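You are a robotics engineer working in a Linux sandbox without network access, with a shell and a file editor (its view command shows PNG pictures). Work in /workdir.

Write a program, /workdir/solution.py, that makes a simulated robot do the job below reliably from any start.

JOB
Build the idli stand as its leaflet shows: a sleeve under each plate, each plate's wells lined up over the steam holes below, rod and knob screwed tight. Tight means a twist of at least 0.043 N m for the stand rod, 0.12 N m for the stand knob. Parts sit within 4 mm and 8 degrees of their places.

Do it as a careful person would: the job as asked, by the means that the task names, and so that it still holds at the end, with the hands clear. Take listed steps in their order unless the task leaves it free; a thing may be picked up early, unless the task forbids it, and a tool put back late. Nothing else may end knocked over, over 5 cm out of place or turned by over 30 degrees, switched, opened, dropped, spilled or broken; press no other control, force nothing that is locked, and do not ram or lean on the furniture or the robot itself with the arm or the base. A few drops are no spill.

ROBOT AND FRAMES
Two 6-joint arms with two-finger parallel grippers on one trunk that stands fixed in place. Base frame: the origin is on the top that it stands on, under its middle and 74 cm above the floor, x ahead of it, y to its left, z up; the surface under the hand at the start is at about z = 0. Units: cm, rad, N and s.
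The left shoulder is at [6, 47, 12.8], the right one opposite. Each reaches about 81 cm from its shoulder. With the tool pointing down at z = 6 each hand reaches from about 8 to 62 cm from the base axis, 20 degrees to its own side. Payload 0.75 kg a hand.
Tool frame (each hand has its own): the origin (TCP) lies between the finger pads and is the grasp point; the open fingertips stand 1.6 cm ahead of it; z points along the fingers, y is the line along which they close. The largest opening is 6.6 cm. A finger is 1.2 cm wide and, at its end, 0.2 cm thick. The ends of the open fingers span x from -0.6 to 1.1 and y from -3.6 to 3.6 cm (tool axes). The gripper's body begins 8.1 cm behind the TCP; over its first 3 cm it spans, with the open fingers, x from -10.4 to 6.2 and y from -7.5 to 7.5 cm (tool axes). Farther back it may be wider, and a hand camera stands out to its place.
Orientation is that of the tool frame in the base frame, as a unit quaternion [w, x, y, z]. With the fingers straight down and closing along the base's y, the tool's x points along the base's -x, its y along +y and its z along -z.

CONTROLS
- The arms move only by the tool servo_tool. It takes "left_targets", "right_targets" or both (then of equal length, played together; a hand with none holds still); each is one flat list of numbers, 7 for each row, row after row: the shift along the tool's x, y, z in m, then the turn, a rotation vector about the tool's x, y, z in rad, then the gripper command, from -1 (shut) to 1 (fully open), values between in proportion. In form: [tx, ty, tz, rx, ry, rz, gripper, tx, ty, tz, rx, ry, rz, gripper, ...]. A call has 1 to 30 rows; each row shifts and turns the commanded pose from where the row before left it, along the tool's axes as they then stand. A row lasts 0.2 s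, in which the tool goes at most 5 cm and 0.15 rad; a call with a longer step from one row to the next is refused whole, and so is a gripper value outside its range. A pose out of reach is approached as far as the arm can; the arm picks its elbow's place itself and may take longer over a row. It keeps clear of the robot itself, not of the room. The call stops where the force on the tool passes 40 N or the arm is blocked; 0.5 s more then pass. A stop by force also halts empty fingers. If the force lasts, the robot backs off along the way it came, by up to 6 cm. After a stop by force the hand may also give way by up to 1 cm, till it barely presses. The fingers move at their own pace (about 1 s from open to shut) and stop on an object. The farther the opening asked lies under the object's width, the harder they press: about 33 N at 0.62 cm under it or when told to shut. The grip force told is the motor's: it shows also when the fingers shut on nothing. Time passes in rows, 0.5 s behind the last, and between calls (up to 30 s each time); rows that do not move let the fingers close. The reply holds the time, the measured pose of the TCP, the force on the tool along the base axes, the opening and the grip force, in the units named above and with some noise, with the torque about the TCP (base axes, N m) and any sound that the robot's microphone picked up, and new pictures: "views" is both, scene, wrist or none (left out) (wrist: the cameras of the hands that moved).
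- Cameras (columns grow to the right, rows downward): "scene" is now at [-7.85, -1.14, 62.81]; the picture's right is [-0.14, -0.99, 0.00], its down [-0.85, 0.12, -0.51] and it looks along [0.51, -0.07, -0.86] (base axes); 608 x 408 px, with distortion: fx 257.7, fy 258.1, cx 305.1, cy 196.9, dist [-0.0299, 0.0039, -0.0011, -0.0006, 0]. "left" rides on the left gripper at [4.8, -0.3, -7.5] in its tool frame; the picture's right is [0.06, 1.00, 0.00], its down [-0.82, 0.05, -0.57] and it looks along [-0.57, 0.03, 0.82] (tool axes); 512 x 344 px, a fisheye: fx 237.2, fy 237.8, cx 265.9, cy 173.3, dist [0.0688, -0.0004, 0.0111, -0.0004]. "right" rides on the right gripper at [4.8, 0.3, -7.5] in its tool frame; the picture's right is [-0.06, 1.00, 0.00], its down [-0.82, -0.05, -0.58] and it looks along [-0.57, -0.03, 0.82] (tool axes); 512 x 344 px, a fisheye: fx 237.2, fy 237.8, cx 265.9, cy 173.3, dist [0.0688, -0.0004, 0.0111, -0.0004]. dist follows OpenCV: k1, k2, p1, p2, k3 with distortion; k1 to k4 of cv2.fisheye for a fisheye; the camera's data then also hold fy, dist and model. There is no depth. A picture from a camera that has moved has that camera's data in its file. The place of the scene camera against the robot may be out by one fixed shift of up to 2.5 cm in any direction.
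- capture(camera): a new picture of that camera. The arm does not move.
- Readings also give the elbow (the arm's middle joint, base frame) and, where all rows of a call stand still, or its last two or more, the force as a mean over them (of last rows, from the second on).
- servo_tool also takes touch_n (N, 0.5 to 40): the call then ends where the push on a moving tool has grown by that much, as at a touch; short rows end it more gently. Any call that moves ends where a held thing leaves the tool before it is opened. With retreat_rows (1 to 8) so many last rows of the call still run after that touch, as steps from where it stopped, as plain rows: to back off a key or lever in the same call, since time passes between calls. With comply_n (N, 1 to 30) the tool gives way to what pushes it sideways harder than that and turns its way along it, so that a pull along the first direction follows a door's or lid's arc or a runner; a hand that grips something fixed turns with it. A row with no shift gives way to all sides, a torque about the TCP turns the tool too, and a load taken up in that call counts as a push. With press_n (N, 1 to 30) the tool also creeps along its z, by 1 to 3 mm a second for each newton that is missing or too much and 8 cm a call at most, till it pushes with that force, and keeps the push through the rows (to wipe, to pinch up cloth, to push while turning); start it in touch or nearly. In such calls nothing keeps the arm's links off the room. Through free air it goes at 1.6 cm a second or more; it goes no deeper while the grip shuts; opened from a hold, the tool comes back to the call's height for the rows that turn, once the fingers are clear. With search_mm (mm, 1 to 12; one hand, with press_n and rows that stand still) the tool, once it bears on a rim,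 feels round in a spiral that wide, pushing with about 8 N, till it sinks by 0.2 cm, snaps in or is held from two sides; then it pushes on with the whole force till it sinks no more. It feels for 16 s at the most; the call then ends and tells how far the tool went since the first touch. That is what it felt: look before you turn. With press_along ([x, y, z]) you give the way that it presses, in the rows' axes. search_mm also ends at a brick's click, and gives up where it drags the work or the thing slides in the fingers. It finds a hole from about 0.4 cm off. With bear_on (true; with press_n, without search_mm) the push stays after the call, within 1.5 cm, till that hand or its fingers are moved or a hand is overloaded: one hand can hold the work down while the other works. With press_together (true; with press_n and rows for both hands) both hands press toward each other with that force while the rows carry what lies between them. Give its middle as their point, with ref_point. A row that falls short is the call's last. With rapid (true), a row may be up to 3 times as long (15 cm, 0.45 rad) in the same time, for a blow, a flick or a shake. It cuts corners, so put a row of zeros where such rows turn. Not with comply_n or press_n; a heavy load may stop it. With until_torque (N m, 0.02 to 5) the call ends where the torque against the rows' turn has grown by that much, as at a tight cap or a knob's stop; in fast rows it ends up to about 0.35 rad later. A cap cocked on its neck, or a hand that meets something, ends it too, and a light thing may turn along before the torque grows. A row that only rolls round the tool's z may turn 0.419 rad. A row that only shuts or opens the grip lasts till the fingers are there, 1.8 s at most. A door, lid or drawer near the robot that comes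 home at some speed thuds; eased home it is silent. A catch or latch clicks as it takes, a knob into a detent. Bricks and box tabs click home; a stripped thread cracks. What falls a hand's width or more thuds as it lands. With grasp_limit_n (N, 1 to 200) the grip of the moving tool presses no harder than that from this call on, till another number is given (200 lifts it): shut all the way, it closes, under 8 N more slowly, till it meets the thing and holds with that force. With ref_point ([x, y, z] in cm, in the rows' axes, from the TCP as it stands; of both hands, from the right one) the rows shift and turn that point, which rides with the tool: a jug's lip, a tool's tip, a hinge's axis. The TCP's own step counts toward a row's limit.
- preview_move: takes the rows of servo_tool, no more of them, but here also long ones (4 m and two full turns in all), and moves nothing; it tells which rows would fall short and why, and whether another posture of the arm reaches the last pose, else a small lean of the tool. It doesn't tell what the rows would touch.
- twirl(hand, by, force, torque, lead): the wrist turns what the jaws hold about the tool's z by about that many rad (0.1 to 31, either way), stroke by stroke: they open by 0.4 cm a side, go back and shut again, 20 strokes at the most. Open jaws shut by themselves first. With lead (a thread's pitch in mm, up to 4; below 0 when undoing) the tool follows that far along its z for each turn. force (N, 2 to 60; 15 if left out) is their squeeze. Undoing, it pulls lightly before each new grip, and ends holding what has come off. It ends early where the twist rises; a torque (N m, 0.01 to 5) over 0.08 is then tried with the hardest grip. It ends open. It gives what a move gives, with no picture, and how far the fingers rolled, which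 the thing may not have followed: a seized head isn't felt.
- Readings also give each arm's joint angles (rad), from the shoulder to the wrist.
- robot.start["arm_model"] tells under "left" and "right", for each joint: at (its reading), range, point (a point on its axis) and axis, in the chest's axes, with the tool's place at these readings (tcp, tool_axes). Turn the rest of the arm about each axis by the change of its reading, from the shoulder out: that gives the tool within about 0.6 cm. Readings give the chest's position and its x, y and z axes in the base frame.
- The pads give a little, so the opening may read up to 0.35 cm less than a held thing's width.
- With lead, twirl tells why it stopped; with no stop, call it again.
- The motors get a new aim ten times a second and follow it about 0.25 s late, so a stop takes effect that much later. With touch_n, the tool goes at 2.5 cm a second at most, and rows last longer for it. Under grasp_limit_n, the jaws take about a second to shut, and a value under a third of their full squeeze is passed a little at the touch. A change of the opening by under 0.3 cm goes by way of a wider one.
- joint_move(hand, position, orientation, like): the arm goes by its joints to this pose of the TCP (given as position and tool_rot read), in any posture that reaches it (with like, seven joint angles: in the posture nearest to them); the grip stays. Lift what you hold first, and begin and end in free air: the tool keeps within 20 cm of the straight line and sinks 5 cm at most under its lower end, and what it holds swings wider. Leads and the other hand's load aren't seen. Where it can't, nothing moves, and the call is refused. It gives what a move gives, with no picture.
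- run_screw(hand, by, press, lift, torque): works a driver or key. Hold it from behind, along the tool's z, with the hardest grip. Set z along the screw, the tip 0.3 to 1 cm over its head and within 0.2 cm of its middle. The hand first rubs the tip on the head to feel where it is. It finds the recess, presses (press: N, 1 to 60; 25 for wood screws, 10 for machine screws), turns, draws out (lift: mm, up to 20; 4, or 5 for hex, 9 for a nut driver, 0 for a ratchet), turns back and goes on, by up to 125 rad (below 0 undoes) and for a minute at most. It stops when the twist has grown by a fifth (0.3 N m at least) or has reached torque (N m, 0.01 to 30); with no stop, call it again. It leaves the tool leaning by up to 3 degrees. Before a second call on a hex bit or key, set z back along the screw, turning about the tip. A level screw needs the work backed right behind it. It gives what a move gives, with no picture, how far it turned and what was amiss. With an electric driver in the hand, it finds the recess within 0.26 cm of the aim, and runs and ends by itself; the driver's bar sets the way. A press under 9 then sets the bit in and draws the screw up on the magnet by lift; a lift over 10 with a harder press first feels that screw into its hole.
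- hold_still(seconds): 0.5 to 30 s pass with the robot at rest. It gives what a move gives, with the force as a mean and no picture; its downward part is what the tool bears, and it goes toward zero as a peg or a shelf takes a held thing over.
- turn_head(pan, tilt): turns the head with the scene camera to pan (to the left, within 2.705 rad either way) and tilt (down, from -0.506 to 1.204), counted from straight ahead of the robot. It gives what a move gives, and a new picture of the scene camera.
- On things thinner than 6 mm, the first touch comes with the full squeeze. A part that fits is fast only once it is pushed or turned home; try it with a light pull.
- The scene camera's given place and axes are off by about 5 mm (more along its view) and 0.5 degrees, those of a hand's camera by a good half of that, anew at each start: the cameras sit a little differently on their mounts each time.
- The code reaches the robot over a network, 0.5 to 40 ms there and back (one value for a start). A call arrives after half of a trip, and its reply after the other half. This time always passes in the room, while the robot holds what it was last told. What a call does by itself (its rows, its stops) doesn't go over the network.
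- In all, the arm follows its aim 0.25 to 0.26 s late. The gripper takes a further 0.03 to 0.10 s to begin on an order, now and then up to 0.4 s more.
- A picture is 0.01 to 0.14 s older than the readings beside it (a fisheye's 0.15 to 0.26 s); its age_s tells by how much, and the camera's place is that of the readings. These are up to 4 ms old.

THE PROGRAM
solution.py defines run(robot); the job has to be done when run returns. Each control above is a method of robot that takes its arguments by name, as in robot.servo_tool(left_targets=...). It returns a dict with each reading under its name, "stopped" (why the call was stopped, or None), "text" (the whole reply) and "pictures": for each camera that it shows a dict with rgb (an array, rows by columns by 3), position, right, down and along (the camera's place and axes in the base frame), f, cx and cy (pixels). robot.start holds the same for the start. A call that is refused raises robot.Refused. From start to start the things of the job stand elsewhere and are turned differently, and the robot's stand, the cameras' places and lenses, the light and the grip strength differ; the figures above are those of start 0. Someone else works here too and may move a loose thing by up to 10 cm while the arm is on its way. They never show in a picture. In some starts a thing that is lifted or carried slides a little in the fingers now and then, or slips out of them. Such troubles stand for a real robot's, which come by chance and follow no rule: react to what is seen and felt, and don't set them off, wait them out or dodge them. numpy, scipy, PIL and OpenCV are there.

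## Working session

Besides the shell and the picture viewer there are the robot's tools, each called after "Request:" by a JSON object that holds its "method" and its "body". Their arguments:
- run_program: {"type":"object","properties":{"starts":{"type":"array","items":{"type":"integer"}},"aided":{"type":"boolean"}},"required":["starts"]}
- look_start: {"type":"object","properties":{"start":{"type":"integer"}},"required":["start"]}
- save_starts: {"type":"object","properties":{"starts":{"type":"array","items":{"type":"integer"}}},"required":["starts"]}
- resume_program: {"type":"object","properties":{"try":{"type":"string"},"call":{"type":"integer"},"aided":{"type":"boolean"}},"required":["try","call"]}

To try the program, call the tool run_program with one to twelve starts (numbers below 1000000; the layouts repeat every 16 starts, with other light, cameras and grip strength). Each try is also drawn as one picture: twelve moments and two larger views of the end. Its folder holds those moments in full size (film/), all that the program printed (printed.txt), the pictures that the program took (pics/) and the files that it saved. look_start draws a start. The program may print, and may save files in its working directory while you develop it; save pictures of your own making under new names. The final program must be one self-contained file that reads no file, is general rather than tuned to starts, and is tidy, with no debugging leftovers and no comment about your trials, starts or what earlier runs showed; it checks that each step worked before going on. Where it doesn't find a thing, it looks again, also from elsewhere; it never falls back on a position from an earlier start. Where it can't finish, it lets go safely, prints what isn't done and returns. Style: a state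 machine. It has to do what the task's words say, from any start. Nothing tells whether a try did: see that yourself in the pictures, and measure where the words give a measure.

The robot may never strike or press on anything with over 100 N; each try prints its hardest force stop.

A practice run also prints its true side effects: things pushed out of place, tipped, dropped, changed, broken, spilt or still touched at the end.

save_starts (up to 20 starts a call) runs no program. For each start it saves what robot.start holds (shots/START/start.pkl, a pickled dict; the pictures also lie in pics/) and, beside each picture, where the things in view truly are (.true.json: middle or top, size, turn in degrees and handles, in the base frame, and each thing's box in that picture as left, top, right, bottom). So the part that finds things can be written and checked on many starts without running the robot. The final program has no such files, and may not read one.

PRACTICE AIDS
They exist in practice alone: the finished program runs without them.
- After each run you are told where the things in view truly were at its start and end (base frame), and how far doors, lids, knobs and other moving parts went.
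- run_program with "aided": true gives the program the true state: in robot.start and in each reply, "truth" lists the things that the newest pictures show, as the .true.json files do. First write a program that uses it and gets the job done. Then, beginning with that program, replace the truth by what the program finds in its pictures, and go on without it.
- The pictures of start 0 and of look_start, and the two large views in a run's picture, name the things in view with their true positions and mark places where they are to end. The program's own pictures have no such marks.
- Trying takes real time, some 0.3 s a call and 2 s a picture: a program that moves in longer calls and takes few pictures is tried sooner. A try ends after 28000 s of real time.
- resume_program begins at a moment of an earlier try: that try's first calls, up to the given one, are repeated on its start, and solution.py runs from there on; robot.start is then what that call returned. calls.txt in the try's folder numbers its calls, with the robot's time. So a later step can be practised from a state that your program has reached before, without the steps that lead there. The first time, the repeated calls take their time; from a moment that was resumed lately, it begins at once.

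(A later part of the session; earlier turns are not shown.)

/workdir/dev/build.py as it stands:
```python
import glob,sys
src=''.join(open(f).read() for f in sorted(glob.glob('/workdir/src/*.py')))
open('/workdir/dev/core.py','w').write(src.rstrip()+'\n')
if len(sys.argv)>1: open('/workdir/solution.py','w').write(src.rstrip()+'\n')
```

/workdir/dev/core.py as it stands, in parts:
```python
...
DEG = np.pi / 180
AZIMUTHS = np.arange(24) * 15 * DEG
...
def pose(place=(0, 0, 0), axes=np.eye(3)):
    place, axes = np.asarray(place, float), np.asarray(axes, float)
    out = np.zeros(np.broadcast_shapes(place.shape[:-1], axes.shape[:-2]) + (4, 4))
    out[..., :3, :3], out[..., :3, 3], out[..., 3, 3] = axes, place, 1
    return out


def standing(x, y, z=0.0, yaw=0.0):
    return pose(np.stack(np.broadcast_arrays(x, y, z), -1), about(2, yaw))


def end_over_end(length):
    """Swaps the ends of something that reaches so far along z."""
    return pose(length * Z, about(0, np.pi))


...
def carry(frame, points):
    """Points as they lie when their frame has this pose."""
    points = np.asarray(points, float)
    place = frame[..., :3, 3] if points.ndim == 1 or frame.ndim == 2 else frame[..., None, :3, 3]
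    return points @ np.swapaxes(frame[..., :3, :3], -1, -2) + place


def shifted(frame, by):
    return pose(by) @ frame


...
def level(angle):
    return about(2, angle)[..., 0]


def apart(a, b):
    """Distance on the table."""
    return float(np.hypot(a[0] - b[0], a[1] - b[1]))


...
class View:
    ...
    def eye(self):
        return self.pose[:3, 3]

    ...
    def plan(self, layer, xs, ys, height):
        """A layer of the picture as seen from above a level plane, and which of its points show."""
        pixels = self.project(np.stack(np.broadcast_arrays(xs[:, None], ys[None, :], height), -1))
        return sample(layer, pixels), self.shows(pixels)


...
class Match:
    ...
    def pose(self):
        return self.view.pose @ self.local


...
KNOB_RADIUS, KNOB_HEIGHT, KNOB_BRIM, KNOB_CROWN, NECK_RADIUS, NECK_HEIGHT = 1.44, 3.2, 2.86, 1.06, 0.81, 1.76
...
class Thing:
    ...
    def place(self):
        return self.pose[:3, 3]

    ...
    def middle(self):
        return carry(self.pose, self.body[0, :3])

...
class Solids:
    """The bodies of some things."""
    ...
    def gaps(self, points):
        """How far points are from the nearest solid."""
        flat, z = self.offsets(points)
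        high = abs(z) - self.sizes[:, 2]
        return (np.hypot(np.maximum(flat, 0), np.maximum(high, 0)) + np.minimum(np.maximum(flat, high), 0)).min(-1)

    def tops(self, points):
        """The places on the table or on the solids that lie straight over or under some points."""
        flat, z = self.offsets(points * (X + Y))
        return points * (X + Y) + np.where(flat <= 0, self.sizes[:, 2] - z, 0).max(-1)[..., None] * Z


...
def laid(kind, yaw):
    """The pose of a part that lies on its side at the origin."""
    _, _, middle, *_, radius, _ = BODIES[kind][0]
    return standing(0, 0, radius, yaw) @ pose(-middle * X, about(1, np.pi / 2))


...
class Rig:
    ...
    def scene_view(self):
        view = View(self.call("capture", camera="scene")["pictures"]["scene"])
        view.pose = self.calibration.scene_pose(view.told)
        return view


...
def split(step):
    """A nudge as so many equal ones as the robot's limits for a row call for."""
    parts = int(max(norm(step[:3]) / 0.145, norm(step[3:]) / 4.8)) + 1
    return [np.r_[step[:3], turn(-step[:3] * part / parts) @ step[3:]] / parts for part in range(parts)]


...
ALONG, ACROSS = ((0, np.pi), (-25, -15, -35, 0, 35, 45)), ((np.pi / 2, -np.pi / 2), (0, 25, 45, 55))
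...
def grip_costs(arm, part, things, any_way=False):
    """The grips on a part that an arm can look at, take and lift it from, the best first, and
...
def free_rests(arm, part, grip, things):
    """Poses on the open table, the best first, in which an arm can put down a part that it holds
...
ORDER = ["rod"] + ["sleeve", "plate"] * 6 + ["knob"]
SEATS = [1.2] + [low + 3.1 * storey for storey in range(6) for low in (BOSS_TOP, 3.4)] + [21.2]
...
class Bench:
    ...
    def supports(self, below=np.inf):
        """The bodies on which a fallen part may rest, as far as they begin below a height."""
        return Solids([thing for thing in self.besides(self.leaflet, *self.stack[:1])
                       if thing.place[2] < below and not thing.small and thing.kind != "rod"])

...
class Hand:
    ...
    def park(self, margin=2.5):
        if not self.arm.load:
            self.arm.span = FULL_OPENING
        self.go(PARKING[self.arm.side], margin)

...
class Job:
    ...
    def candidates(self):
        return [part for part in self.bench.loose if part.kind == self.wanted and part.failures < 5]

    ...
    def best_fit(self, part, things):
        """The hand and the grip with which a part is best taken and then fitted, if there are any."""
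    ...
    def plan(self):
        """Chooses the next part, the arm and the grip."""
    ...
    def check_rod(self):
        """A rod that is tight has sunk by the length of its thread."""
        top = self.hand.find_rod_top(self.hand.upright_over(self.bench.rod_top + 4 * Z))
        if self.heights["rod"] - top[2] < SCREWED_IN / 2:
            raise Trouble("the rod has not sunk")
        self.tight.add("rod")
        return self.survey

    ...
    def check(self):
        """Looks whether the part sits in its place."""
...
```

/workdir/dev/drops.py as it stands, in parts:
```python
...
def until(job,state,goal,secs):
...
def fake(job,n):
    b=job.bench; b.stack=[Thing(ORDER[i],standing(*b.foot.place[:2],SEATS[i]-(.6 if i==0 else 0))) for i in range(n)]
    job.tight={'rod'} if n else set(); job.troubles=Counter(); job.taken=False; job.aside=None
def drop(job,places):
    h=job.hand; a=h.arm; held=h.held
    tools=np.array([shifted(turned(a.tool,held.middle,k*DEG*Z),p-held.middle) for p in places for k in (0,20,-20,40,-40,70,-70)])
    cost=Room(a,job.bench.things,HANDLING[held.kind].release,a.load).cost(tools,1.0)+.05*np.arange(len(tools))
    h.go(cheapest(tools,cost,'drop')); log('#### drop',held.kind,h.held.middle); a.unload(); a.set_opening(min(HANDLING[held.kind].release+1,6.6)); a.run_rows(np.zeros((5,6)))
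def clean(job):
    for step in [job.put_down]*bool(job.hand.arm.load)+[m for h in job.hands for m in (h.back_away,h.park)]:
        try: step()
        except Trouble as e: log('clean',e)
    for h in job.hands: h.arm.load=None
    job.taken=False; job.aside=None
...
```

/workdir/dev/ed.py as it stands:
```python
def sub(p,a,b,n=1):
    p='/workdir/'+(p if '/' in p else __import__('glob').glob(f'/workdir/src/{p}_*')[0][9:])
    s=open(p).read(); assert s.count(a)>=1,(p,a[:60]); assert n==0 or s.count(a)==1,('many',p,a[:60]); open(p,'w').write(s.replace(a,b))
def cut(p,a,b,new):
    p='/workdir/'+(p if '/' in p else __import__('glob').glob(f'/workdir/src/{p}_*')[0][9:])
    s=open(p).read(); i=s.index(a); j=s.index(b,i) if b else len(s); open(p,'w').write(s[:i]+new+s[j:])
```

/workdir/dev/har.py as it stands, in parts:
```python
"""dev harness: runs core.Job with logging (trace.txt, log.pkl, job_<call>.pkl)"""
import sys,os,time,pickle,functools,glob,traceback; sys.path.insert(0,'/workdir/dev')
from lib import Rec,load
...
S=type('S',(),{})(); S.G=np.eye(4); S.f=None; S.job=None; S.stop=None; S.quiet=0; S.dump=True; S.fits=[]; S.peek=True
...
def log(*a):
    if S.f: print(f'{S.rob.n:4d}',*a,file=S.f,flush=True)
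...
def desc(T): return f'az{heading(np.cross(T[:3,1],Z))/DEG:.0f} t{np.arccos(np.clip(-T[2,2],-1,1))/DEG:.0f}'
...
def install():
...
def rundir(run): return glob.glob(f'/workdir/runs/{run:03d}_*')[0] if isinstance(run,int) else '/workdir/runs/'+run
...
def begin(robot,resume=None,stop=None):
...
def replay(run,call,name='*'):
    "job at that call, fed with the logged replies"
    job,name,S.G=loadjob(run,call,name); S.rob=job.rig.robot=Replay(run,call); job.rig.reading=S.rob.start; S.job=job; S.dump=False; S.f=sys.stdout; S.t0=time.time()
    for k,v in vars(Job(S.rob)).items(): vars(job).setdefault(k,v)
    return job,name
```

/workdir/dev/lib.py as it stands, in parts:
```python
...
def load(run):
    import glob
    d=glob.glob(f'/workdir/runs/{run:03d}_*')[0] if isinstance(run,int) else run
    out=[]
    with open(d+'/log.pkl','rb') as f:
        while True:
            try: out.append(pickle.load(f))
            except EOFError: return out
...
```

View /workdir/runs/045_start21/film.png

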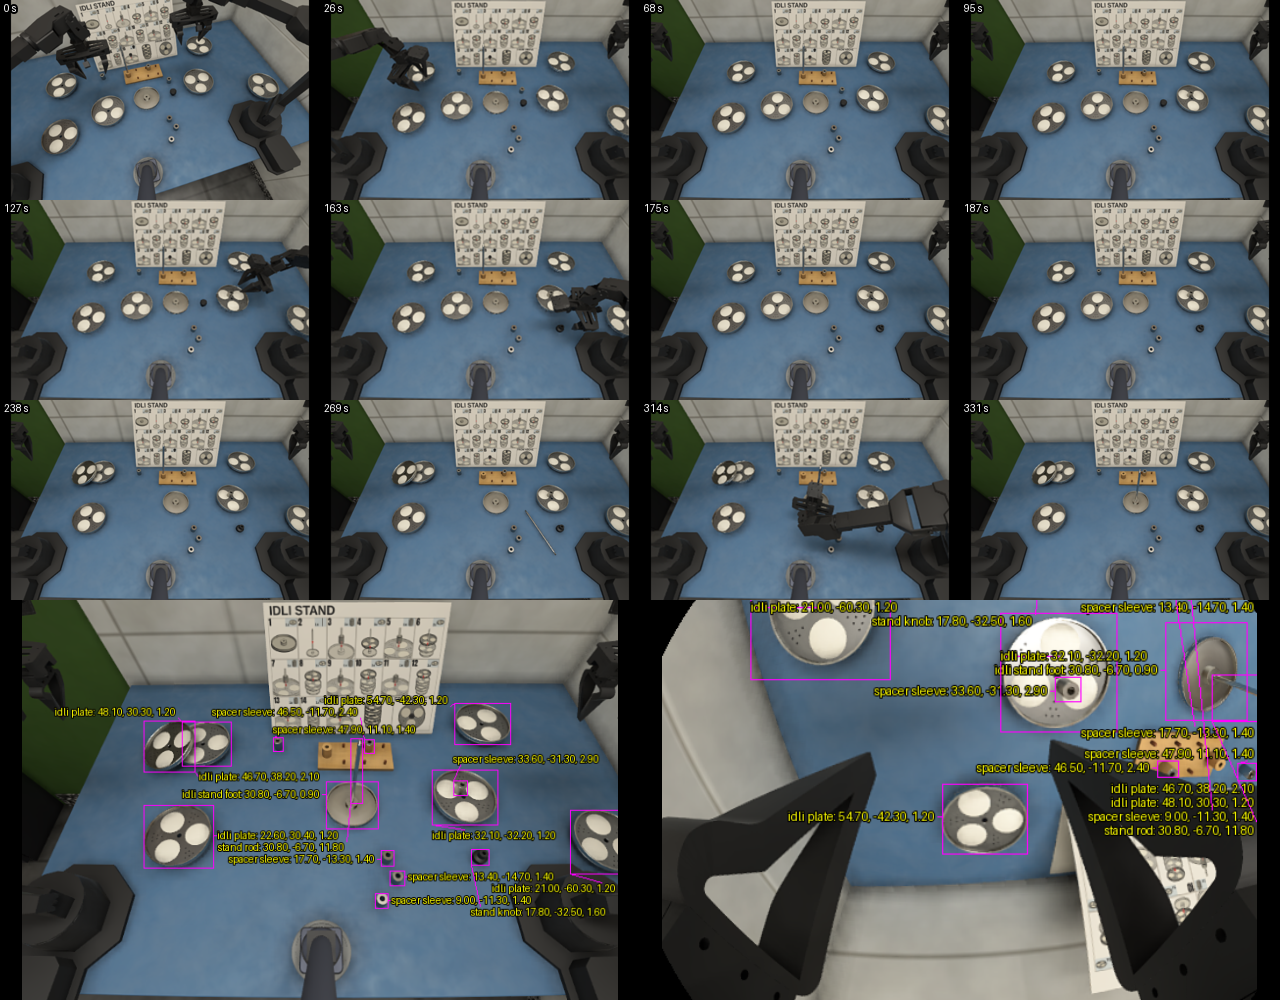

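```bash
cd /workdir; cat > /tmp/k2.py <<'E'
import sys; sys.path.insert(0,'/workdir/dev')
from har import *
install()
job,name=replay(45,94,'plan')
b=job.bench; part=[p for p in b.loose if p.kind=='knob'][0]
for clear in (0,1):
    if clear: b.loose=[part]
    others=[t for t in b.things if t is not part]
    for hand in job.hands:
        tools,cost=grip_costs(hand.arm,part,others,any_way=True); print(hand.arm.side,len(tools),[desc(t) for t in tools[:6]],cost[:6])
        print('  rests',[len(free_rests(hand.arm,part,t,others)) for t in tools[:30]])
    # lying knob: any fit?
    for xy in ((20,-20),(30,-25),(20,15),(35,-35)):
        out=[]
        for yaw in AZIMUTHS[::2]:
            k=Thing('knob',shifted(laid('knob',yaw),np.array([*xy,0]))); r=job.best_fit(k,others); n=[len(grip_costs(h.arm,k,others)[0]) for h in job.hands]
            out.append((n,r and r[0].arm.side[0]))
        print(xy,out)
E
OMP_NUM_THREADS=1 python3 /tmp/k2.py; grep -n "KNOB" src/40_parts.py; grep -n "def knob_outline" -A16 src/40_parts.py; grep -n "def appearances" -A7 src/45*; sed -n '/^def fallen_near/,/^def find_fallen/p' src/45*
```

```text
left 0 [] []
  rests []
right 60 ['az150 t30', 'az165 t30', 'az-60 t30', 'az-180 t30', 'az165 t20', 'az-75 t30'] [2.49 2.57 2.81 2.86 2.92 2.95]
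  rests [0, 0, 0, 0, 0, 0, 0, 0, 0, 0, 0, 0, 0, 0, 0, 0, 0, 0, 0, 0, 0, 0, 0, 0, 0, 0, 0, 0, 0, 0]
(20, -20) [([0, 7], None), ([0, 6], None), ([0, 0], None), ([0, 7], None), ([3, 12], 'r'), ([0, 11], 'r'), ([0, 7], 'r'), ([0, 6], 'r'), ([0, 0], None), ([0, 8], 'r'), ([3, 12], 'r'), ([0, 10], 'r')]
(30, -25) [([0, 0], None), ([0, 0], None), ([0, 0], None), ([0, 0], None), ([0, 1], None), ([0, 0], None), ([0, 0], None), ([0, 0], None), ([0, 0], None), ([0, 0], None), ([0, 0], None), ([0, 0], None)]
(20, 15) [([7, 0], None), ([0, 0], None), ([0, 0], None), ([2, 0], 'l'), ([2, 0], None), ([12, 0], 'l'), ([9, 0], 'l'), ([3, 2], 'l'), ([0, 0], None), ([0, 0], None), ([0, 0], None), ([9, 0], 'l')]
(35, -35) [([0, 0], None), ([0, 0], None), ([0, 0], None), ([0, 0], None), ([0, 0], None), ([0, 0], None), ([0, 0], None), ([0, 0], None), ([0, 0], None), ([0, 0], None), ([0, 0], None), ([0, 0], None)]
left 0 [] []
  rests []
right 60 ['az150 t30', 'az165 t30', 'az-60 t30', 'az-180 t30', 'az165 t20', 'az-75 t30'] [2.49 2.5  2.81 2.82 2.92 2.95]
  rests [0, 0, 0, 0, 0, 0, 0, 0, 0, 0, 0, 0, 0, 0, 0, 0, 0, 0, 0, 0, 0, 0, 0, 0, 0, 0, 0, 0, 0, 0]
(20, -20) [([0, 7], None), ([0, 6], None), ([0, 0], None), ([0, 7], None), ([3, 12], 'r'), ([0, 12], 'r'), ([0, 7], 'r'), ([0, 6], 'r'), ([0, 0], None), ([0, 8], 'r'), ([3, 12], 'r'), ([0, 12], 'r')]
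(30, -25) [([0, 12], 'r'), ([0, 7], 'r'), ([0, 6], None), ([0, 6], None), ([0, 7], None), ([0, 12], 'r'), ([0, 12], 'r'), ([0, 8], 'r'), ([0, 7], 'r'), ([0, 6], 'r'), ([0, 7], 'r'), ([0, 12], 'r')]
(20, 15) [([12, 0], 'l'), ([12, 3], 'l'), ([12, 4], 'l'), ([12, 4], 'l'), ([2, 0], None), ([12, 0], 'l'), ([12, 0], 'l'), ([10, 2], 'l'), ([12, 5], 'l'), ([12, 5], 'l'), ([1, 0], None), ([12, 0], 'l')]
(35, -35) [([0, 10], 'r'), ([0, 5], 'r'), ([0, 12], 'r'), ([0, 10], 'r'), ([0, 12], 'r'), ([0, 12], 'r'), ([0, 10], 'r'), ([0, 6], 'r'), ([0, 12], 'r'), ([0, 11], 'r'), ([0, 12], 'r'), ([0, 12], 'r')]
15:KNOB_RADIUS, KNOB_HEIGHT, KNOB_BRIM, KNOB_CROWN, NECK_RADIUS, NECK_HEIGHT = 1.44, 3.2, 2.86, 1.06, 0.81, 1.76
55:    steep = abs(eye[2] - KNOB_HEIGHT) > np.hypot(*eye[:2])
56:    top = (far_arc if eye[2] > KNOB_HEIGHT else near_arc)(
57:        eye, *((KNOB_BRIM, KNOB_RADIUS) if steep else (KNOB_HEIGHT, KNOB_CROWN)), 10, DARK, 1.8)
58:    chin = (near_arc if eye[2] > NECK_HEIGHT else far_arc)(eye, NECK_HEIGHT, KNOB_RADIUS, 14, DARK, 2.8)
61:    neck = neck[(neck[:, 2] < NECK_HEIGHT) & ~in_line(eye, neck, NECK_HEIGHT, KNOB_RADIUS + 0.15)]
64:    return np.vstack([limbs(eye, KNOB_RADIUS, NECK_HEIGHT + 0.1, KNOB_BRIM - 0.1, 5, DARK), top, chin, neck,
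65:                      near_arc(eye, KNOB_HEIGHT, KNOB_CROWN, 6 * (eye[2] > KNOB_HEIGHT + 2), BRIGHT, 2.0)])
54:def knob_outline(eye):
55-    steep = abs(eye[2] - KNOB_HEIGHT) > np.hypot(*eye[:2])
56-    top = (far_arc if eye[2] > KNOB_HEIGHT else near_arc)(
57-        eye, *((KNOB_BRIM, KNOB_RADIUS) if steep else (KNOB_HEIGHT, KNOB_CROWN)), 10, DARK, 1.8)
58-    chin = (near_arc if eye[2] > NECK_HEIGHT else far_arc)(eye, NECK_HEIGHT, KNOB_RADIUS, 14, DARK, 2.8)
59-    top[:, 8], chin[:, 8] = 1, -1
60-    neck = barrel(eye, NECK_RADIUS, 0, NECK_HEIGHT, 8, DARK)
61-    neck = neck[(neck[:, 2] < NECK_HEIGHT) & ~in_line(eye, neck, NECK_HEIGHT, KNOB_RADIUS + 0.15)]
62-    if len(neck):
63-        chin = chin[abs(chin[:, :3] @ level(heading(eye) + np.pi / 2)) > NECK_RADIUS]
64-    return np.vstack([limbs(eye, KNOB_RADIUS, NECK_HEIGHT + 0.1, KNOB_BRIM - 0.1, 5, DARK), top, chin, neck,
65-                      near_arc(eye, KNOB_HEIGHT, KNOB_CROWN, 6 * (eye[2] > KNOB_HEIGHT + 2), BRIGHT, 2.0)])
66-
67-
68-def stub_outline(eye, shaft=2.5):
69-    """The upper end of the rod with so much of its shaft; the frame lies in its top."""
70-    return np.vstack([far_arc(eye, -0.02, THREAD_RADIUS - 0.06, 12, EITHER),
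110:def appearances(view, part):
111-    """The views and shapes by which a part is matched.  The sides of a lying sleeve mirror the
112-    table, and its plain outline shows only from near by."""
113-    plain = [(view, OUTLINES[part.kind])]
114-    return [(view.whitened(), sleeve_side)] + plain * view.fisheye if part.kind == "sleeve" and part.lying else plain
115-
116-
117-def refit(view, part, shift):
def fallen_near(view, guess, reach, supports):
    """The likeliest ways in which a part like the guess may have come to rest near it."""
    if guess.kind == "rod":
        return [settled(refit(view, settled(guess, supports), 0.8)[1], supports)]
    if guess.kind == "plate":
        spots = [spot for height in (0, guess.place[2] + 0.6)
                 for spot in plate_spots(view, around(guess.middle, 14), height, 0.4)]
        return [Thing("plate", seek(view, plate_outline, spot, [tilt, tilt, 6 * DEG, 0.7, 0.7, 6 * tilt]).pose)
                for spot in spots if apart(spot[:3, 3], guess.middle) < 7 for tilt in (DEG, 9 * DEG)]
    places, rated = supports.tops(grid_points(around(guess.middle, reach), 0.25)).reshape(-1, 3), defaultdict(list)
    for kind, rests in TUMBLES.items():
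        for rest in rests:
            frames, eye = shifted(rest, places), carry(inverse(shifted(rest, guess.place)), view.eye)
            for seen, shape in appearances(view, Thing(kind, rest)):
                marks = scores(seen, shape(eye), frames, 2.2)
                rated[shape].append((marks.max(), Thing(kind, frames[marks.argmax()])))
    return [part for entries in rated.values() for _, part in sorted(entries, key=lambda entry: -entry[0])[:4]]


def find_fallen(views, guess, reach, supports):
```

```bash
cd /workdir; cp -r src /tmp/src_044; python3 - <<'E'
import sys; sys.path.insert(0,'dev')
from ed import sub
sub('65','''    families = [(AZIMUTHS[1::2] if part.kind == "plate" else AZIMUTHS, way.tilts, way.height)]
''','''    tilts = FLAT_TILTS if part.overturned else way.tilts
    families = [(AZIMUTHS[1::2] if part.kind == "plate" else AZIMUTHS, tilts, way.height)]
''')
sub('65','''               "rod": [((0,), (-25, -35, -15), 4.5), (*ALONG, 10.5), (*ALONG, 6.0), (*ALONG, 15.0)]}
''','''               "rod": [((0,), (-25, -35, -15), 4.5), (*ALONG, 10.5), (*ALONG, 6.0), (*ALONG, 15.0)]}
FLAT_TILTS = (55, 62, 48)    # from which a part that stands on its head can be laid on its side
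''')
sub('65','''if part.pose[2, 2] < -0.7 else (0,)''','''if part.overturned else (0,)''')
sub('42','''    @property
    def depth(self):''','''    @property
    def overturned(self):
        return self.pose[2, 2] <= -0.7

    @property
    def depth(self):''')
E
python3 dev/build.py
cat > dev/tfall.py <<'E'
"how often is there a plan for a part that has fallen near the stand? tfall.py RUN kind count"
import sys,glob,pickle,time; sys.path.insert(0,'/workdir/dev')
import har,core
from core import *
from lib import load
np.set_printoptions(precision=1,suppress=True,linewidth=200)
run,kind,count=int(sys.argv[1]),sys.argv[2],int(sys.argv[3]); D=har.rundir(run); L=load(D); rng=np.random.default_rng(1)
fs=[f for f in sorted(glob.glob(D+'/job_*_plan.pkl')) if pickle.load(open(f,'rb'))[0].wanted==kind]
res=Counter()
for i in range(count):
    f=fs[i%len(fs)]; job=pickle.load(open(f,'rb'))[0]; c=int(f.split('_')[-2]); job.rig.reading=[e[2] for e in L[:c+1] if 'left_position' in e[2]][-1]
    b=job.bench; b.loose.remove(job.candidates()[0])
    for p in job.candidates(): p.failures=9
    while 1:
        way=rng.choice(['up','lie','lie','inv'] if kind=='knob' else ['up','lie','lie']); rest={'up':np.eye(4),'inv':end_over_end(KNOB_HEIGHT),'lie':laid(kind,rng.uniform(0,6.3))}[way]
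        xy=b.foot.place+rng.uniform(2,24)*level(rng.uniform(0,6.3))
        if not 3<xy[0]<b.area[1]-2: continue
        part=Thing(kind,shifted(rest,b.supports().tops(xy[None])[0]),examined=True)
        pts=carry(part.pose,np.array([[0,0,.5],[0,0,1.4],[0,0,2.3]])); pts=(pts[:,None]+(part.radius-.1)*level(AZIMUTHS[::3])*(way!='lie')).reshape(-1,3)
        if Solids(b.things).gaps(pts).min()>(0.05 if way!='lie' else part.radius-.15): break
    b.loose.append(part); t=time.time()
    try: job.plan(); r='detour' if job.aside is not None else 'direct'
    except Trouble: r='NONE'
    res[way,r]+=1
    if r=='NONE':
        near=min((t for t in b.things if t is not part),key=lambda t:Solids([t]).gaps(part.middle[None])[0])
        n=[len(grip_costs(h.arm,part,b.things,True)[0]) for h in job.hands]
        print('n',len(b.stack),way,part.middle,'from stand %.1f'%apart(xy,b.foot.place),near.kind,'gap %.1f'%Solids([near]).gaps(part.middle[None])[0],'grips',n,'%.1fs'%(time.time()-t),flush=True)
print(kind,sorted(res.items()))
E
export OMP_NUM_THREADS=1; (timeout 200 python3 dev/tfall.py 41 knob 120 > /tmp/a.txt 2>&1 & timeout 200 python3 dev/tfall.py 44 sleeve 120 > /tmp/b.txt 2>&1; wait); cat /tmp/a.txt /tmp/b.txt
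```

```text
n 13 lie [ 31.1 -14.4   1.4] from stand 7.8 foot gap 2.0 grips [0, 0] 0.0s
n 13 lie [32.7  1.4  1.4] from stand 8.2 plate gap 2.3 grips [0, 0] 0.0s
n 13 lie [37.8 -3.2  1.4] from stand 7.7 foot gap 1.9 grips [0, 0] 0.1s
n 13 up [ 35.6 -12.8   1.6] from stand 7.8 plate gap 2.0 grips [0, 0] 0.1s
n 13 lie [36.3 -0.5  1.4] from stand 8.1 plate gap 2.2 grips [0, 0] 0.0s
n 13 lie [21.6 -9.3  1.4] from stand 9.8 plate gap 3.4 grips [0, 0] 0.0s
n 13 lie [ 25.4 -12.3   1.4] from stand 8.0 foot gap 2.2 grips [0, 0] 0.0s
n 13 lie [ 23.8 -12.4   1.4] from stand 9.2 plate gap 3.0 grips [0, 0] 0.0s
knob [((np.str_('inv'), 'detour'), 35), ((np.str_('lie'), 'NONE'), 7), ((np.str_('lie'), 'detour'), 22), ((np.str_('lie'), 'direct'), 32), ((np.str_('up'), 'NONE'), 1), ((np.str_('up'), 'detour'), 1), ((np.str_('up'), 'direct'), 22)]
n 7 lie [35.1 -2.8  1.1] from stand 7.7 foot gap 1.9 grips [0, 0] 0.0s
sleeve [((np.str_('lie'), 'NONE'), 1), ((np.str_('lie'), 'detour'), 21), ((np.str_('lie'), 'direct'), 60), ((np.str_('up'), 'detour'), 3), ((np.str_('up'), 'direct'), 35)]
```

```bash
cd /workdir; cat >> dev/drops.py <<'E'
def main2(robot):
    job,name=begin(robot,(45,94,'plan')); b=job.bench
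    def on(n,state,secs,goal='choose'):
        t=time.time()
        while time.time()-t<secs:
            if not until(job,state,('check_rod','check') if goal=='choose' else (goal,),secs-(time.time()-t)): return False
            if goal!='choose': return True
            S.stop=None
            try: state=job.check_rod() if len(b.stack)==1 and 'rod' in job.heights else job.check()
            except Trouble: state=job.recover
            if len(b.stack)>=n and 'rod' in job.tight and state!=job.turn_plate: return True
    try:
        fake(job,0); on(1,job.survey,480)
        log('#### TEST sleeve'); until(job,job.survey,('aim',),150)
        drop(job,[b.foot.place+3.4*level(a)+z*Z for z in (5,8,11) for a in AZIMUTHS[::4]])
        ok=on(2,job.recover,300) and on(4,job.survey,400)
        if ok:
            log('#### TEST turn'); job.twist=9*DEG; until(job,job.survey,('release',),200); job.twist=0.0
            on(5,job.release,200)
    except Exception: print(traceback.format_exc()[-500:]); log(traceback.format_exc())
    clean(job); job.over_rod=False; job.troubles=Counter()
    b.stack+=[Thing(ORDER[i],standing(*b.foot.place[:2],SEATS[i])) for i in range(len(b.stack),13)]
    log('#### TEST knob'); until(job,job.survey,('screw_knob',),420); job.hand.park(); job.rig.scene_view()
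    print('real %.0f'%(time.time()-S.t0))
E
python3 dev/build.py; cat > solution.py <<'F'
import os; os.environ['OMP_NUM_THREADS']='1'
import sys; sys.path.insert(0,'/workdir/dev')
import drops
def run(robot): drops.main2(robot)
F
OMP_NUM_THREADS=1 python3 -c "
import sys; sys.path.insert(0,'dev'); import drops"; sed -n 93,97p runs/045*/calls.txt
```

```text
93 168.7 s servo_tool
94 168.8 s capture
95 170.7 s capture
96 170.8 s capture
97 172.8 s capture
```

Request:
{"method": "resume_program", "body": {"try": "045_start21", "call": 94, "aided": true}}

```text
start 21: the program ran to its end; ended at 682 s after 342 calls; force stops 0; side effects: none; picture: runs/046_start21/film.png
truly, at the start (base frame, cm): idli stand foot middle [30.6, -6.7, 0.9], turned -71.0 degrees; spacer sleeve middle [36.6, -19.1, 1.4], turned 103.0 degrees; idli plate middle [28.6, 10.6, 1.2], turned -90.0 degrees; spacer sleeve middle [13.4, -14.7, 1.4], turned 170.0 degrees; idli plate middle [32.1, -32.2, 1.2], turned -34.0 degrees; spacer sleeve middle [46.5, -11.6, 2.4], turned -55.0 degrees; idli plate middle [22.6, 30.4, 1.2], turned -55.0 degrees; spacer sleeve middle [17.7, -13.3, 1.4], turned -12.0 degrees; idli plate middle [21.0, -60.3, 1.2], turned 149.0 degrees; spacer sleeve middle [47.9, 11.1, 1.4], turned -141.0 degrees; idli plate middle [48.2, 30.3, 1.2], turned -170.0 degrees; spacer sleeve middle [9.0, -11.3, 1.4], turned -153.0 degrees; idli plate middle [54.7, -42.3, 1.2], turned 113.0 degrees; stand rod middle [44.7, -1.1, 11.6], turned -91.0 degrees; stand knob middle [29.4, -18.8, 1.6], turned -126.0 degrees; sleeve holder middle [44.8, -8.2, 2.0], turned -91.0 degrees
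truly, at the end (base frame, cm): idli stand foot middle [28.7, -7.1, 0.9], turned -75.0 degrees; spacer sleeve middle [28.7, -7.1, 6.3], turned 27.0 degrees; idli plate middle [28.7, -7.2, 4.6], turned -30.0 degrees; spacer sleeve middle [13.4, -14.7, 1.4], turned 170.0 degrees; idli plate middle [28.7, -7.2, 7.7], turned -91.0 degrees; spacer sleeve middle [46.5, -11.6, 2.4], turned -55.0 degrees; idli plate middle [22.6, 30.4, 1.2], turned -55.0 degrees; idli plate middle [21.0, -60.3, 1.2], turned 149.0 degrees; spacer sleeve middle [47.9, 11.1, 1.4], turned -141.0 degrees; idli plate middle [48.2, 30.3, 1.2], turned -170.0 degrees; spacer sleeve middle [9.0, -11.3, 1.4], turned -153.0 degrees; idli plate middle [54.7, -42.3, 1.2], turned 113.0 degrees; stand rod middle [28.7, -7.1, 11.2], turned -80.0 degrees; stand knob middle [24.7, -30.3, 1.5], turned -120.0 degrees
132 ('check_rod', 'check') ['check'] 89 s
screw_rod: the right arm stopped: stopped in row 5 (right hand): the held thing left the tool; the commanded pose is now the measured one
221 ('check_rod', 'check') ['check_rod'] 338 s
239 ('aim',) ['aim'] 31 s
SOUND 242 thud
284 ('check_rod', 'check') ['check'] 116 s
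326 ('check_rod', 'check') ['check'] 104 s
363 ('check_rod', 'check') ['check'] 125 s
393 ('release',) ['release'] 79 s
395 ('check_rod', 'check') ['check'] 4 s
410 ('check_rod', 'check') ['check'] 33 s
put_down: the knob was put down to be taken anew
434 ('screw_knob',) ['FAIL search'] 63 s
real 1043
```

```bash
cd /workdir; python3 dev/build.py x; grep -B22 -A52 -m1 "TROUBLE" runs/046*/trace.txt | grep -v "seek\|refit" | cut -c1-200;  awk '/TEST knob/,0' runs/046*/trace.txt | cut -c1-230
```

```text
 145     inspect foot [29.91 -6.74  0.54] | true [29.5, -6.6, 0.9] err [ 0.15 -0.11 -0.36] yaw -74.0 tilt 0
 145 == screw_rod n=1 right t=231 real=122
 150     intersect [29.65 -6.56 22.34] miss 0.05 moved [-0.26  0.18  0.04] | true [29.3, -6.5, 11.8] err [ 0.09 -0.03 -0.01] yaw -79.0 tilt 0
 150     pinpoint the top of the rod [29.65 -6.56 22.34] 
 153     slide r z 22.6 miss [ 0.01 -0.02  0.19] [ 0.  -0.1 -0. ] F [3.7, 4.5, 2.5]
 154     slide r z 21.3 miss [-0.08  0.03  0.11] [ 0.3 -0.2  0.1] F [3.2, 4.7, 2.3]
 155     slide r z 20.3 miss [-0.01  0.   -0.28] [-0.3  0.5 -0.3] F [1.3, 1.2, 1.9]
 158     roll 5.4 {'grasp_limit_n': 15} None q6 2.70 M [-0.01, 0.0, 0.02] F [1.4, 3.1, -0.5] [29.37 -6.31 20.08] 0.71
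 160     roll 5.4 {'grasp_limit_n': 15} None q6 2.71 M [0.1, 0.04, -0.01] F [-0.4, 1.4, 0.3] [29.22 -6.22 19.95] 0.54
 162     roll 5.4 {'grasp_limit_n': 15} None q6 2.69 M [-0.06, 0.01, 0.04] F [0.0, 2.3, 0.6] [29.24 -6.24 19.82] 0.48
 164     roll 5.4 {'grasp_limit_n': 15} None q6 2.70 M [0.01, 0.02, -0.02] F [1.4, 3.6, 0.7] [29.17 -6.23 19.75] 0.54
 166     roll 5.4 {'grasp_limit_n': 15} None q6 2.70 M [-0.05, 0.09, -0.01] F [1.2, 3.9, 2.6] [29.34 -6.31 19.56] 0.51
 168     roll 5.4 {'grasp_limit_n': 15} None q6 2.70 M [0.0, 0.03, 0.0] F [1.9, 4.7, 2.4] [29.27 -6.18 19.46] 0.51
 170     roll 5.4 {'grasp_limit_n': 15} None q6 2.69 M [-0.01, 0.06, 0.02] F [1.0, 3.4, 3.0] [29.24 -6.23 19.34] 0.54
 173     roll 3.2 {'until_torque': 0.055} stopped in row 3 (ri q6 -2.51 M [0.01, -0.13, -0.08] F [-1.4, -1.8, -0.2] [29.5  -6.49 19.37] 0.51
 174     roll 0.6 {'until_torque': 0.055} stopped in row 3 (ri q6 -2.43 M [0.04, -0.15, -0.01] F [-2.0, -2.8, 0.0] [29.42 -6.51 19.37] 0.51
 175     roll 0.6 {'until_torque': 0.055} None q6 -1.85 M [0.0, 0.03, 0.04] F [0.7, 0.3, 0.9] [29.72 -6.62 19.35] 0.2
 178     roll 3.2 {'until_torque': 0.055} stopped in row 3 (ri q6 -2.61 M [0.09, -0.11, -0.02] F [-1.9, -2.9, 0.4] [29.42 -6.55 19.38] 0.51
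 179 TROUBLE the right arm stopped: stopped in row 5 (right hand): the held thing left the tool; the commanded pose is now the measured one
 179 == recover n=1 right t=316 real=302
 182     slide r z 25.4 miss [ 0.04  0.05 -0.29] [-0.5  0.1  0.2] F [-2.7, -4.8, -1.9]
 184     slide l z 7.9 miss [-0.44 -0.03 -0.3 ] [ 0.3 -0.3 -1.7] F [2.3, -2.5, -0.4]
 184 == survey n=1 right t=321 real=312
 188   loose ppppppssssssk foot [29.65 -6.56] | true [28.8, -6.6, 0.9] err [ 0.59  0.07 -0.01] yaw -76.0 tilt 0
 188 == choose n=1 right t=331 real=326
 188 == hold_foot n=1 right t=331 real=326
 190     inspect foot [29.1  -7.11  0.51] | true [28.8, -6.6, 0.9] err [ 0.04 -0.48 -0.39] yaw -76.0 tilt 0
 191     slide l z 5.3 miss [-0.24  0.04 -0.23] [ 0.5 -0.1 -0.6] F [-2.0, 3.6, 0.3]
 192     inspect foot [29.13 -6.84  0.54] | true [28.8, -6.6, 0.9] err [ 0.06 -0.21 -0.36] yaw -76.0 tilt 0
 193     slide l z 3.4 miss [-0.01  0.18 -0.25] [ 0.1  0.3 -0.2] F [0.8, -0.7, 0.7]
 194     slide l z 2.3 miss [-0.08  0.03  0.02] [0.1 0.3 0.2] F [-0.2, 0.2, 1.9]
 196     inspect foot [29.07 -6.92  0.54] | true [28.7, -6.7, 0.9] err [ 0.1  -0.19 -0.36] yaw -76.0 tilt 0
 196 == screw_rod n=1 right t=342 real=343
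 201     intersect [28.94 -6.78 21.89] miss 0.03 moved [-0.13  0.14 -0.41] | true [28.7, -6.7, 11.2] err [-0.03 -0.05  0.14] yaw -80.0 tilt 0
 201     pinpoint the top of the rod [28.94 -6.78 21.89] 
 204     slide r z 22.2 miss [-0.07  0.05  0.23] [ 0.3  0.2 -0.1] F [2.6, 4.7, 2.0]
 205     slide r z 20.9 miss [ 0.08 -0.07  0.04] [ 0.2 -0.2  0.1] F [3.0, 4.9, 0.6]
 206     slide r z 19.9 miss [-0.04  0.05 -0.15] [-0.3  0.1  0. ] F [-0.2, 0.7, 1.4]
 209     roll 5.4 {'grasp_limit_n': 15} None q6 2.70 M [-0.06, 0.12, 0.09] F [1.3, 3.4, 2.7] [28.91 -6.71 19.71] 0.71
 211     roll 5.4 {'grasp_limit_n': 15} None q6 2.70 M [0.02, 0.06, 0.06] F [0.6, 1.6, 1.2] [28.88 -6.65 19.65] 0.71
 214     roll 3.2 {'until_torque': 0.055} stopped in row 3 (ri q6 -2.47 M [0.01, -0.07, -0.05] F [0.0, 0.1, 1.2] [28.81 -6.7  19.57] 0.68
 215     roll 0.6 {'until_torque': 0.055} stopped in row 3 (ri q6 -2.42 M [0.07, 0.01, -0.04] F [-0.8, -1.0, 0.9] [28.78 -6.68 19.57] 0.68
 216     roll 0.6 {'until_torque': 0.055} stopped in row 2 (ri q6 -2.39 M [0.06, -0.06, -0.03] F [-0.7, -0.6, 0.4] [28.78 -6.68 19.57] 0.68
 217     roll 0.9 {} None q6 -1.51 M [-0.11, -0.02, 0.04] F [1.0, 1.7, 2.0] [28.76 -6.65 19.57] 0.68
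 218     roll 1.5 {'grasp_limit_n': 200} None q6 0.01 M [0.01, -0.01, 0.0] F [-1.4, -1.5, -0.6] [28.75 -6.69 19.56] 3.5
 219     slide r z 24.6 miss [ 0.06  0.02 -0.34] [-0.3  0.1 -0.5] F [-2.9, -4.4, -2.8]
 221     slide l z 7.2 miss [ 0.03 -0.16  0.95] [-1.2 -1.1 -0.4] F [2.5, -3.8, -0.6]
 221     let go
 221 == check_rod n=1 right t=386 real=433
 221 #### until ('check_rod', 'check') ['check_rod']
 221 == check_rod n=1 right t=386 real=433
 227     intersect [28.77 -6.75 21.77] miss 0.01 moved [-0.17  0.02  0.07] | true [28.5, -6.8, 11.2] err [0.   0.08 0.02] yaw -80.0 tilt 0
 227     pinpoint the top of the rod [28.77 -6.75 21.77] 
 227 #### TEST sleeve
 227 == survey n=1 right t=394 real=444
 230   loose ppppppssssssk foot [28.77 -6.75] | true [28.5, -6.8, 0.9] err [ 0.    0.08 -0.01] yaw -76.0 tilt 0
 230 == choose n=1 right t=400 real=454
 230 == plan n=1 right t=400 real=454
 230    right sleeve [ 18.   -13.27   1.39] az150 t35 
 230 == pick n=1 right t=400 real=455
 414 #### TEST knob
 414 == survey n=13 right t=650 real=976
 416   loose ppppssssk foot [28.97 -7.1 ] | true [28.7, -7.1, 0.9] err [ 0.    0.03 -0.01] yaw -75.0 tilt 0
 416 == choose n=13 right t=651 real=980
 416 == plan n=13 right t=651 real=980
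 416    right knob [ 18.22 -32.39   1.63] az150 t55 ASIDE
 416 == pick n=13 right t=651 real=980
 418     seek refit q0.85 s1.00 d[-0.03  0.07 -0.02] r[-0.  0.  0.]
 418     refit 0.85
 418     inspect knob [ 18.19 -32.32   1.61] | true [17.8, -32.5, 1.6] err [0.04 0.25 0.01] yaw 11.0 tilt 180
 419     slide r z 5.2 miss [-0.02  0.03  0.21] [ 0.1 -0.3  0.7] F [3.0, -0.3, -0.3]
 420     seek refit q0.48 s1.00 d[ 0.07 -0.08 -0.02] r[-0. -0.  0.]
 420     refit 0.48
 420     inspect knob [ 18.26 -32.39   1.59] | true [17.8, -32.5, 1.6] err [ 0.11  0.17 -0.01] yaw 11.0 tilt 180
 421     slide r z 3.3 miss [-0.05  0.06  0.08] [-0.1 -0.1  0.4] F [0.1, 0.5, 1.1]
 422     slide r z 2.2 miss [-0.02  0.08 -0.02] [-0.2 -0.   0.2] F [1.0, -0.7, 0.9]
 424     slide r z 9.2 miss [-0.16 -0.19 -0.06] [-0.1  0.2 -0.4] F [-0.1, -0.5, -2.5]
 425     seek measure_load q0.62 s0.78 d[-0.11  0.01  0.22] r[-0.1 -0.3 -0.1]
 425     seek measure_load q0.60 s0.80 d[-0.56  0.02 -0.12] r[-0.2 -2.2 -0.1]
 425     seek measure_load q0.02 s0.98 d[ 0.    0.   -0.01] r[-0.  0.  0.]
 425     seek measure_load q0.12 s1.00 d[ 0.1  -0.    0.06] r[-0.  1.  0.]
 425     held knob [ 17.84 -32.38   8.49] tilt 179.4 yaw 29.6 w 2.79 | true [17.7, -32.6, 8.5] err [-0.22  0.29 -0.01] yaw 11.0 tilt 180
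 425 == choose n=13 right t=665 real=1006
 425 == put_down n=13 right t=665 real=1006
 427     slide r z 8.3 miss [-0.01  0.08  0.08] [-0.  0.  0.] F [1.0, -0.3, 1.1]
 428     slide r z 7.2 miss [-0.03  0.03  0.07] [ 0.2  0.1 -0.1] F [0.3, 0.5, 1.0]
 429     slide r z 3.3 miss [-0.01  0.    0.01] [ 0.1 -0.2 -0. ] F [0.6, 0.0, 0.9]
 431     slide r z 8.2 miss [-0.02 -0.01 -0.08] [-0.3  0.4 -0.2] F [-0.9, -0.9, -1.6]
 431     let go
 431 TROUBLE the knob was put down to be taken anew
 431 == recover n=13 right t=677 real=1031
 432 == survey n=13 right t=677 real=1033
 434   loose ppppsssSs foot [28.97 -7.1 ] | true [28.7, -7.1, 0.9] err [ 0.    0.03 -0.01] yaw -75.0 tilt 0
 434 == choose n=13 right t=680 real=1039
 434 == search n=13 right t=680 real=1039
 434 #### until ('screw_knob',) ['FAIL search']
```

```bash
cd /workdir; awk '/TEST sleeve/,/TEST knob/' runs/046*/trace.txt | grep -E "####|examine|newcomers|plates|turn_plate|TROUBLE|ASIDE| az.* t" | cut -c1-260;  awk '/== turn_plate/,/TEST knob/' runs/046*/trace.txt | grep -v "seek\|refit" | cut -c1-200
```

```text
 227 #### TEST sleeve
 230    right sleeve [ 18.   -13.27   1.39] az150 t35 
 239 #### until ('aim',) ['aim']
 241 #### drop sleeve [31.86 -6.62 10.67]
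 250     newcomers [array([31.5 , -6.1 ,  1.78])]
 255     examine [31.5  -6.1   1.78] -> ('sleeve', array([32.08, -6.77,  1.78]), array([-0., -0.,  1.]), '| true [31.7, -6.9, 1.8] err [ 0.11  0.14 -0.02] yaw -11.0 tilt 0')
 258    right sleeve [32.08 -6.77  1.78] az150 t45 
 267     seat az15 t44 fall 6.4
 284 #### until ('check_rod', 'check') ['check']
 289    left plate [28.83 10.55  1.17] az-105 t30 
 298     seat az-45 t33 fall 0.0
 326 #### until ('check_rod', 'check') ['check']
 328     plates [([29.14, -7.3, 3.38], 'yaw 90.1 q0.96', '| true [28.8, -7.2, 4.6] err [ 0.07 -0.08 -0.02] yaw -30.0 tilt 0')]
 335     examine [ 33.95 -30.91   2.72] -> ('sleeve', array([ 33.86, -31.23,   2.83]), array([-0., -0.,  1.]), '| true [33.6, -31.3, 2.9] err [-0.09  0.08 -0.07] yaw 111.0 tilt 0')
 338    right sleeve [ 33.86 -31.23   2.83] az105 t45 
 347     seat az30 t45 fall 3.2
 363 #### until ('check_rod', 'check') ['check']
 365 #### TEST turn
 369    right plate [ 32.4  -32.15   1.22] az72 t30 
 378     seat az6 t30 fall 0.0
 393 #### until ('release',) ['release']
 395 #### until ('check_rod', 'check') ['check']
 397     plates [([28.88, -7.07, 6.49], 'yaw 141.0 q0.91', '| true [28.6, -7.1, 7.7] err [ 0.01  0.06 -0.01] yaw -99.0 tilt 0')]
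 397 == turn_plate n=5 right t=631 real=930
 410 #### until ('check_rod', 'check') ['check']
 412     plates [([28.91, -7.18, 6.51], 'yaw 29.6 q0.91', '| true [28.7, -7.2, 7.7] err [-0.06  0.05  0.01] yaw -91.0 tilt 0')]
 414 #### TEST knob
 397 == turn_plate n=5 right t=631 real=930
 399     inspect plate [28.98 -6.69  7.8 ] | true [28.6, -7.1, 7.7] err [0.11 0.44 0.1 ] yaw -99.0 tilt 0
 400     slide r z 13.0 miss [ 0.08  0.03 -0.02] [0.1 0.2 0. ] F [-1.2, -3.8, 0.3]
 401     inspect plate [28.99 -7.02  7.7 ] | true [28.6, -7.1, 7.7] err [0.13 0.11 0.  ] yaw -99.0 tilt 0
 402     slide r z 11.0 miss [ 0.   -0.01 -0.05] [-0.2 -0.2  0.3] F [0.2, 0.3, 1.1]
 403     slide r z 9.9 miss [-0.01 -0.01 -0.06] [-0.1  0.1  0. ] F [-0.5, 0.5, 1.0]
 405     held plate [29.03 -7.04  7.73] tilt 1.2 yaw 140.6 w 0.03 | true [28.7, -7.1, 7.7] err [0.06 0.09 0.03] yaw -99.0 tilt 1
 406     slide r z 10.6 miss [-0.02 -0.04 -0.17] [-0.1  0.3 -0.6] F [0.9, 4.5, -2.0]
 407     held plate [28.96 -7.11  7.85] tilt 2.6 yaw 149.7 w 0.03 | true [28.6, -7.2, 7.9] err [ 0.09  0.12 -0.05] yaw -90.0 tilt 3
 407 == lower n=4 right t=639 real=954
 408     slide r z 10.0 miss [ 0.   -0.03 -0.04] [ 0.   0.3 -0.6] F [-0.4, -2.9, -1.4]
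 408 == release n=4 right t=641 real=959
 410     slide r z 15.2 miss [ 0.02 -0.01  0.16] [ 0.4 -0.  -0.2] F [0.4, 1.9, -2.3]
 410     let go
 410 == check n=5 right t=643 real=964
 410 #### until ('check_rod', 'check') ['check']
 410 == check n=5 right t=643 real=964
 412     plates [([28.91, -7.18, 6.51], 'yaw 29.6 q0.91', '| true [28.7, -7.2, 7.7] err [-0.06  0.05  0.01] yaw -91.0 tilt 0')]
 414 #### TEST knob
```

```bash
cd /workdir; for r in 032 034 036 038 039 041 042 043 044 046; do echo "$r: $(awk '/== screw_rod/,/== check_rod/' runs/${r}_*/trace.txt | grep ' roll ' | awk '{s=($0~/stopped/)?"S":""; printf "%s%s ", $NF, s}')"; done; awk '/== screw_rod/,/== check_rod/' runs/043_*/trace.txt | tail -18 | cut -c1-170; grep -n "STUB_LENGTH\|THREAD_RADIUS" src/40* | head -3
```

```text
032: 0.69 0.69 0.72 0.69 0.69 0.72 0.69 0.69S 0.69 3.48 
034: 0.7 0.7 0.67 0.7 0.7 0.7 0.7 0.7S 0.7S 0.67S 0.67 3.5 
036: 0.7 0.7 0.7 0.7 0.7 0.72 0.72 0.67S 0.67S 0.67S 0.67 3.48 
038: 0.7 0.7 0.7 0.7 0.7 0.7 0.73 0.67S 0.67S 0.67S 0.7 3.5 
039: 0.7 0.7 0.7 0.7 0.7 0.7 0.7 0.7S 0.7S 0.7S 0.67 3.48 
041: 0.71 0.71 0.68 0.71 0.71 0.68 0.71 0.68S 0.68S 0.68S 0.68 3.5 
042: 0.71 0.71 0.68 0.68 0.68 0.71 0.71 0.68S 0.68S 0.68S 0.68 3.47 
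043: 0.72 0.72 0.72 0.55 0.55 0.55 0.7 0.6S 0.6S 0.57S 0.42 3.52 
044: 0.68 0.7 0.7 0.68 0.68 0.7 0.7 0.68S 0.68S 0.68S 0.68 3.48 
046: 0.71 0.54 0.48 0.54 0.51 0.51 0.54 0.51S 0.51S 0.2 0.51S 0.71 0.71 0.68S 0.68S 0.68S 0.68 3.5 
 109     slide r z 21.5 miss [-0.07 -0.07  0.06] [ 0.2 -0.   0.1] F [3.1, 5.8, 2.0]
 110     slide r z 20.5 miss [ 0.03 -0.02 -0.29] [-0.1 -0.1 -0.2] F [0.5, 1.5, 0.7]
 113     roll 5.4 {'grasp_limit_n': 15} None q6 2.69 M [-0.04, -0.03, -0.02] F [-0.6, -0.1, 0.6] [29.24 -3.91 20.2 ] 0.72
 115     roll 5.4 {'grasp_limit_n': 15} None q6 2.70 M [0.02, 0.03, -0.03] F [-0.9, -1.5, 0.0] [29.18 -3.8  20.11] 0.72
 117     roll 5.4 {'grasp_limit_n': 15} None q6 2.70 M [0.12, 0.01, -0.03] F [-3.0, -3.6, 0.4] [29.02 -3.82 20.04] 0.72
 119     roll 5.4 {'grasp_limit_n': 15} None q6 2.70 M [-0.1, 0.13, 0.04] F [1.6, 1.6, 0.5] [29.21 -3.83 20.12] 0.55
 121     roll 5.4 {'grasp_limit_n': 15} None q6 2.70 M [0.03, 0.03, 0.03] F [0.3, -0.4, -0.5] [29.2  -3.87 20.01] 0.55
 123     roll 5.4 {'grasp_limit_n': 15} None q6 2.70 M [0.02, 0.03, 0.01] F [-0.5, 0.2, 0.5] [29.15 -3.87 19.88] 0.55
 125     roll 5.4 {'grasp_limit_n': 15} None q6 2.70 M [0.04, 0.04, 0.03] F [-1.7, -1.1, 0.1] [29.01 -3.85 19.74] 0.7
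 128     roll 3.2 {'until_torque': 0.055} stopped in row 5 (ri q6 -2.17 M [0.1, -0.07, -0.06] F [-0.4, -1.2, 0.6] [29.27 -3.95 19.69] 0.6
 129     roll 0.6 {'until_torque': 0.055} stopped in row 3 (ri q6 -2.12 M [0.06, -0.05, -0.04] F [-0.3, -0.5, -0.5] [29.27 -3.95 19.69] 0.6
 130     roll 0.6 {'until_torque': 0.055} stopped in row 3 (ri q6 -2.06 M [0.03, -0.07, -0.11] F [-0.2, -1.0, -0.4] [29.31 -3.97 19.69] 0.57
 131     roll 0.9 {} None q6 -1.18 M [0.02, 0.01, 0.04] F [-2.0, -4.7, 1.1] [29.39 -4.17 19.74] 0.42
 132     roll 1.2 {'grasp_limit_n': 200} None q6 0.00 M [0.03, -0.01, 0.0] F [0.1, 0.9, 0.7] [29.35 -4.02 19.74] 3.52
 133     slide r z 24.7 miss [ 0.06  0.06 -0.38] [-0.3  0.1  0.4] F [-2.7, -5.5, -2.3]
 135     slide l z 7.5 miss [0.15 0.05 0.54] [ 0.1 -0.5 -0.6] F [3.4, -3.2, -1.9]
 135     let go
 135 == check_rod n=1 right t=239 real=549
14:ROD_RADIUS, ROD_LENGTH, THREAD_RADIUS, TIP_LENGTH, STUB_LENGTH = 0.4, 21.1, 0.3, 1.2, 1.2
70:    return np.vstack([far_arc(eye, -0.02, THREAD_RADIUS - 0.06, 12, EITHER),
71:                      near_arc(eye, -0.06, THREAD_RADIUS - 0.04, 6, EITHER, 1.8),
```

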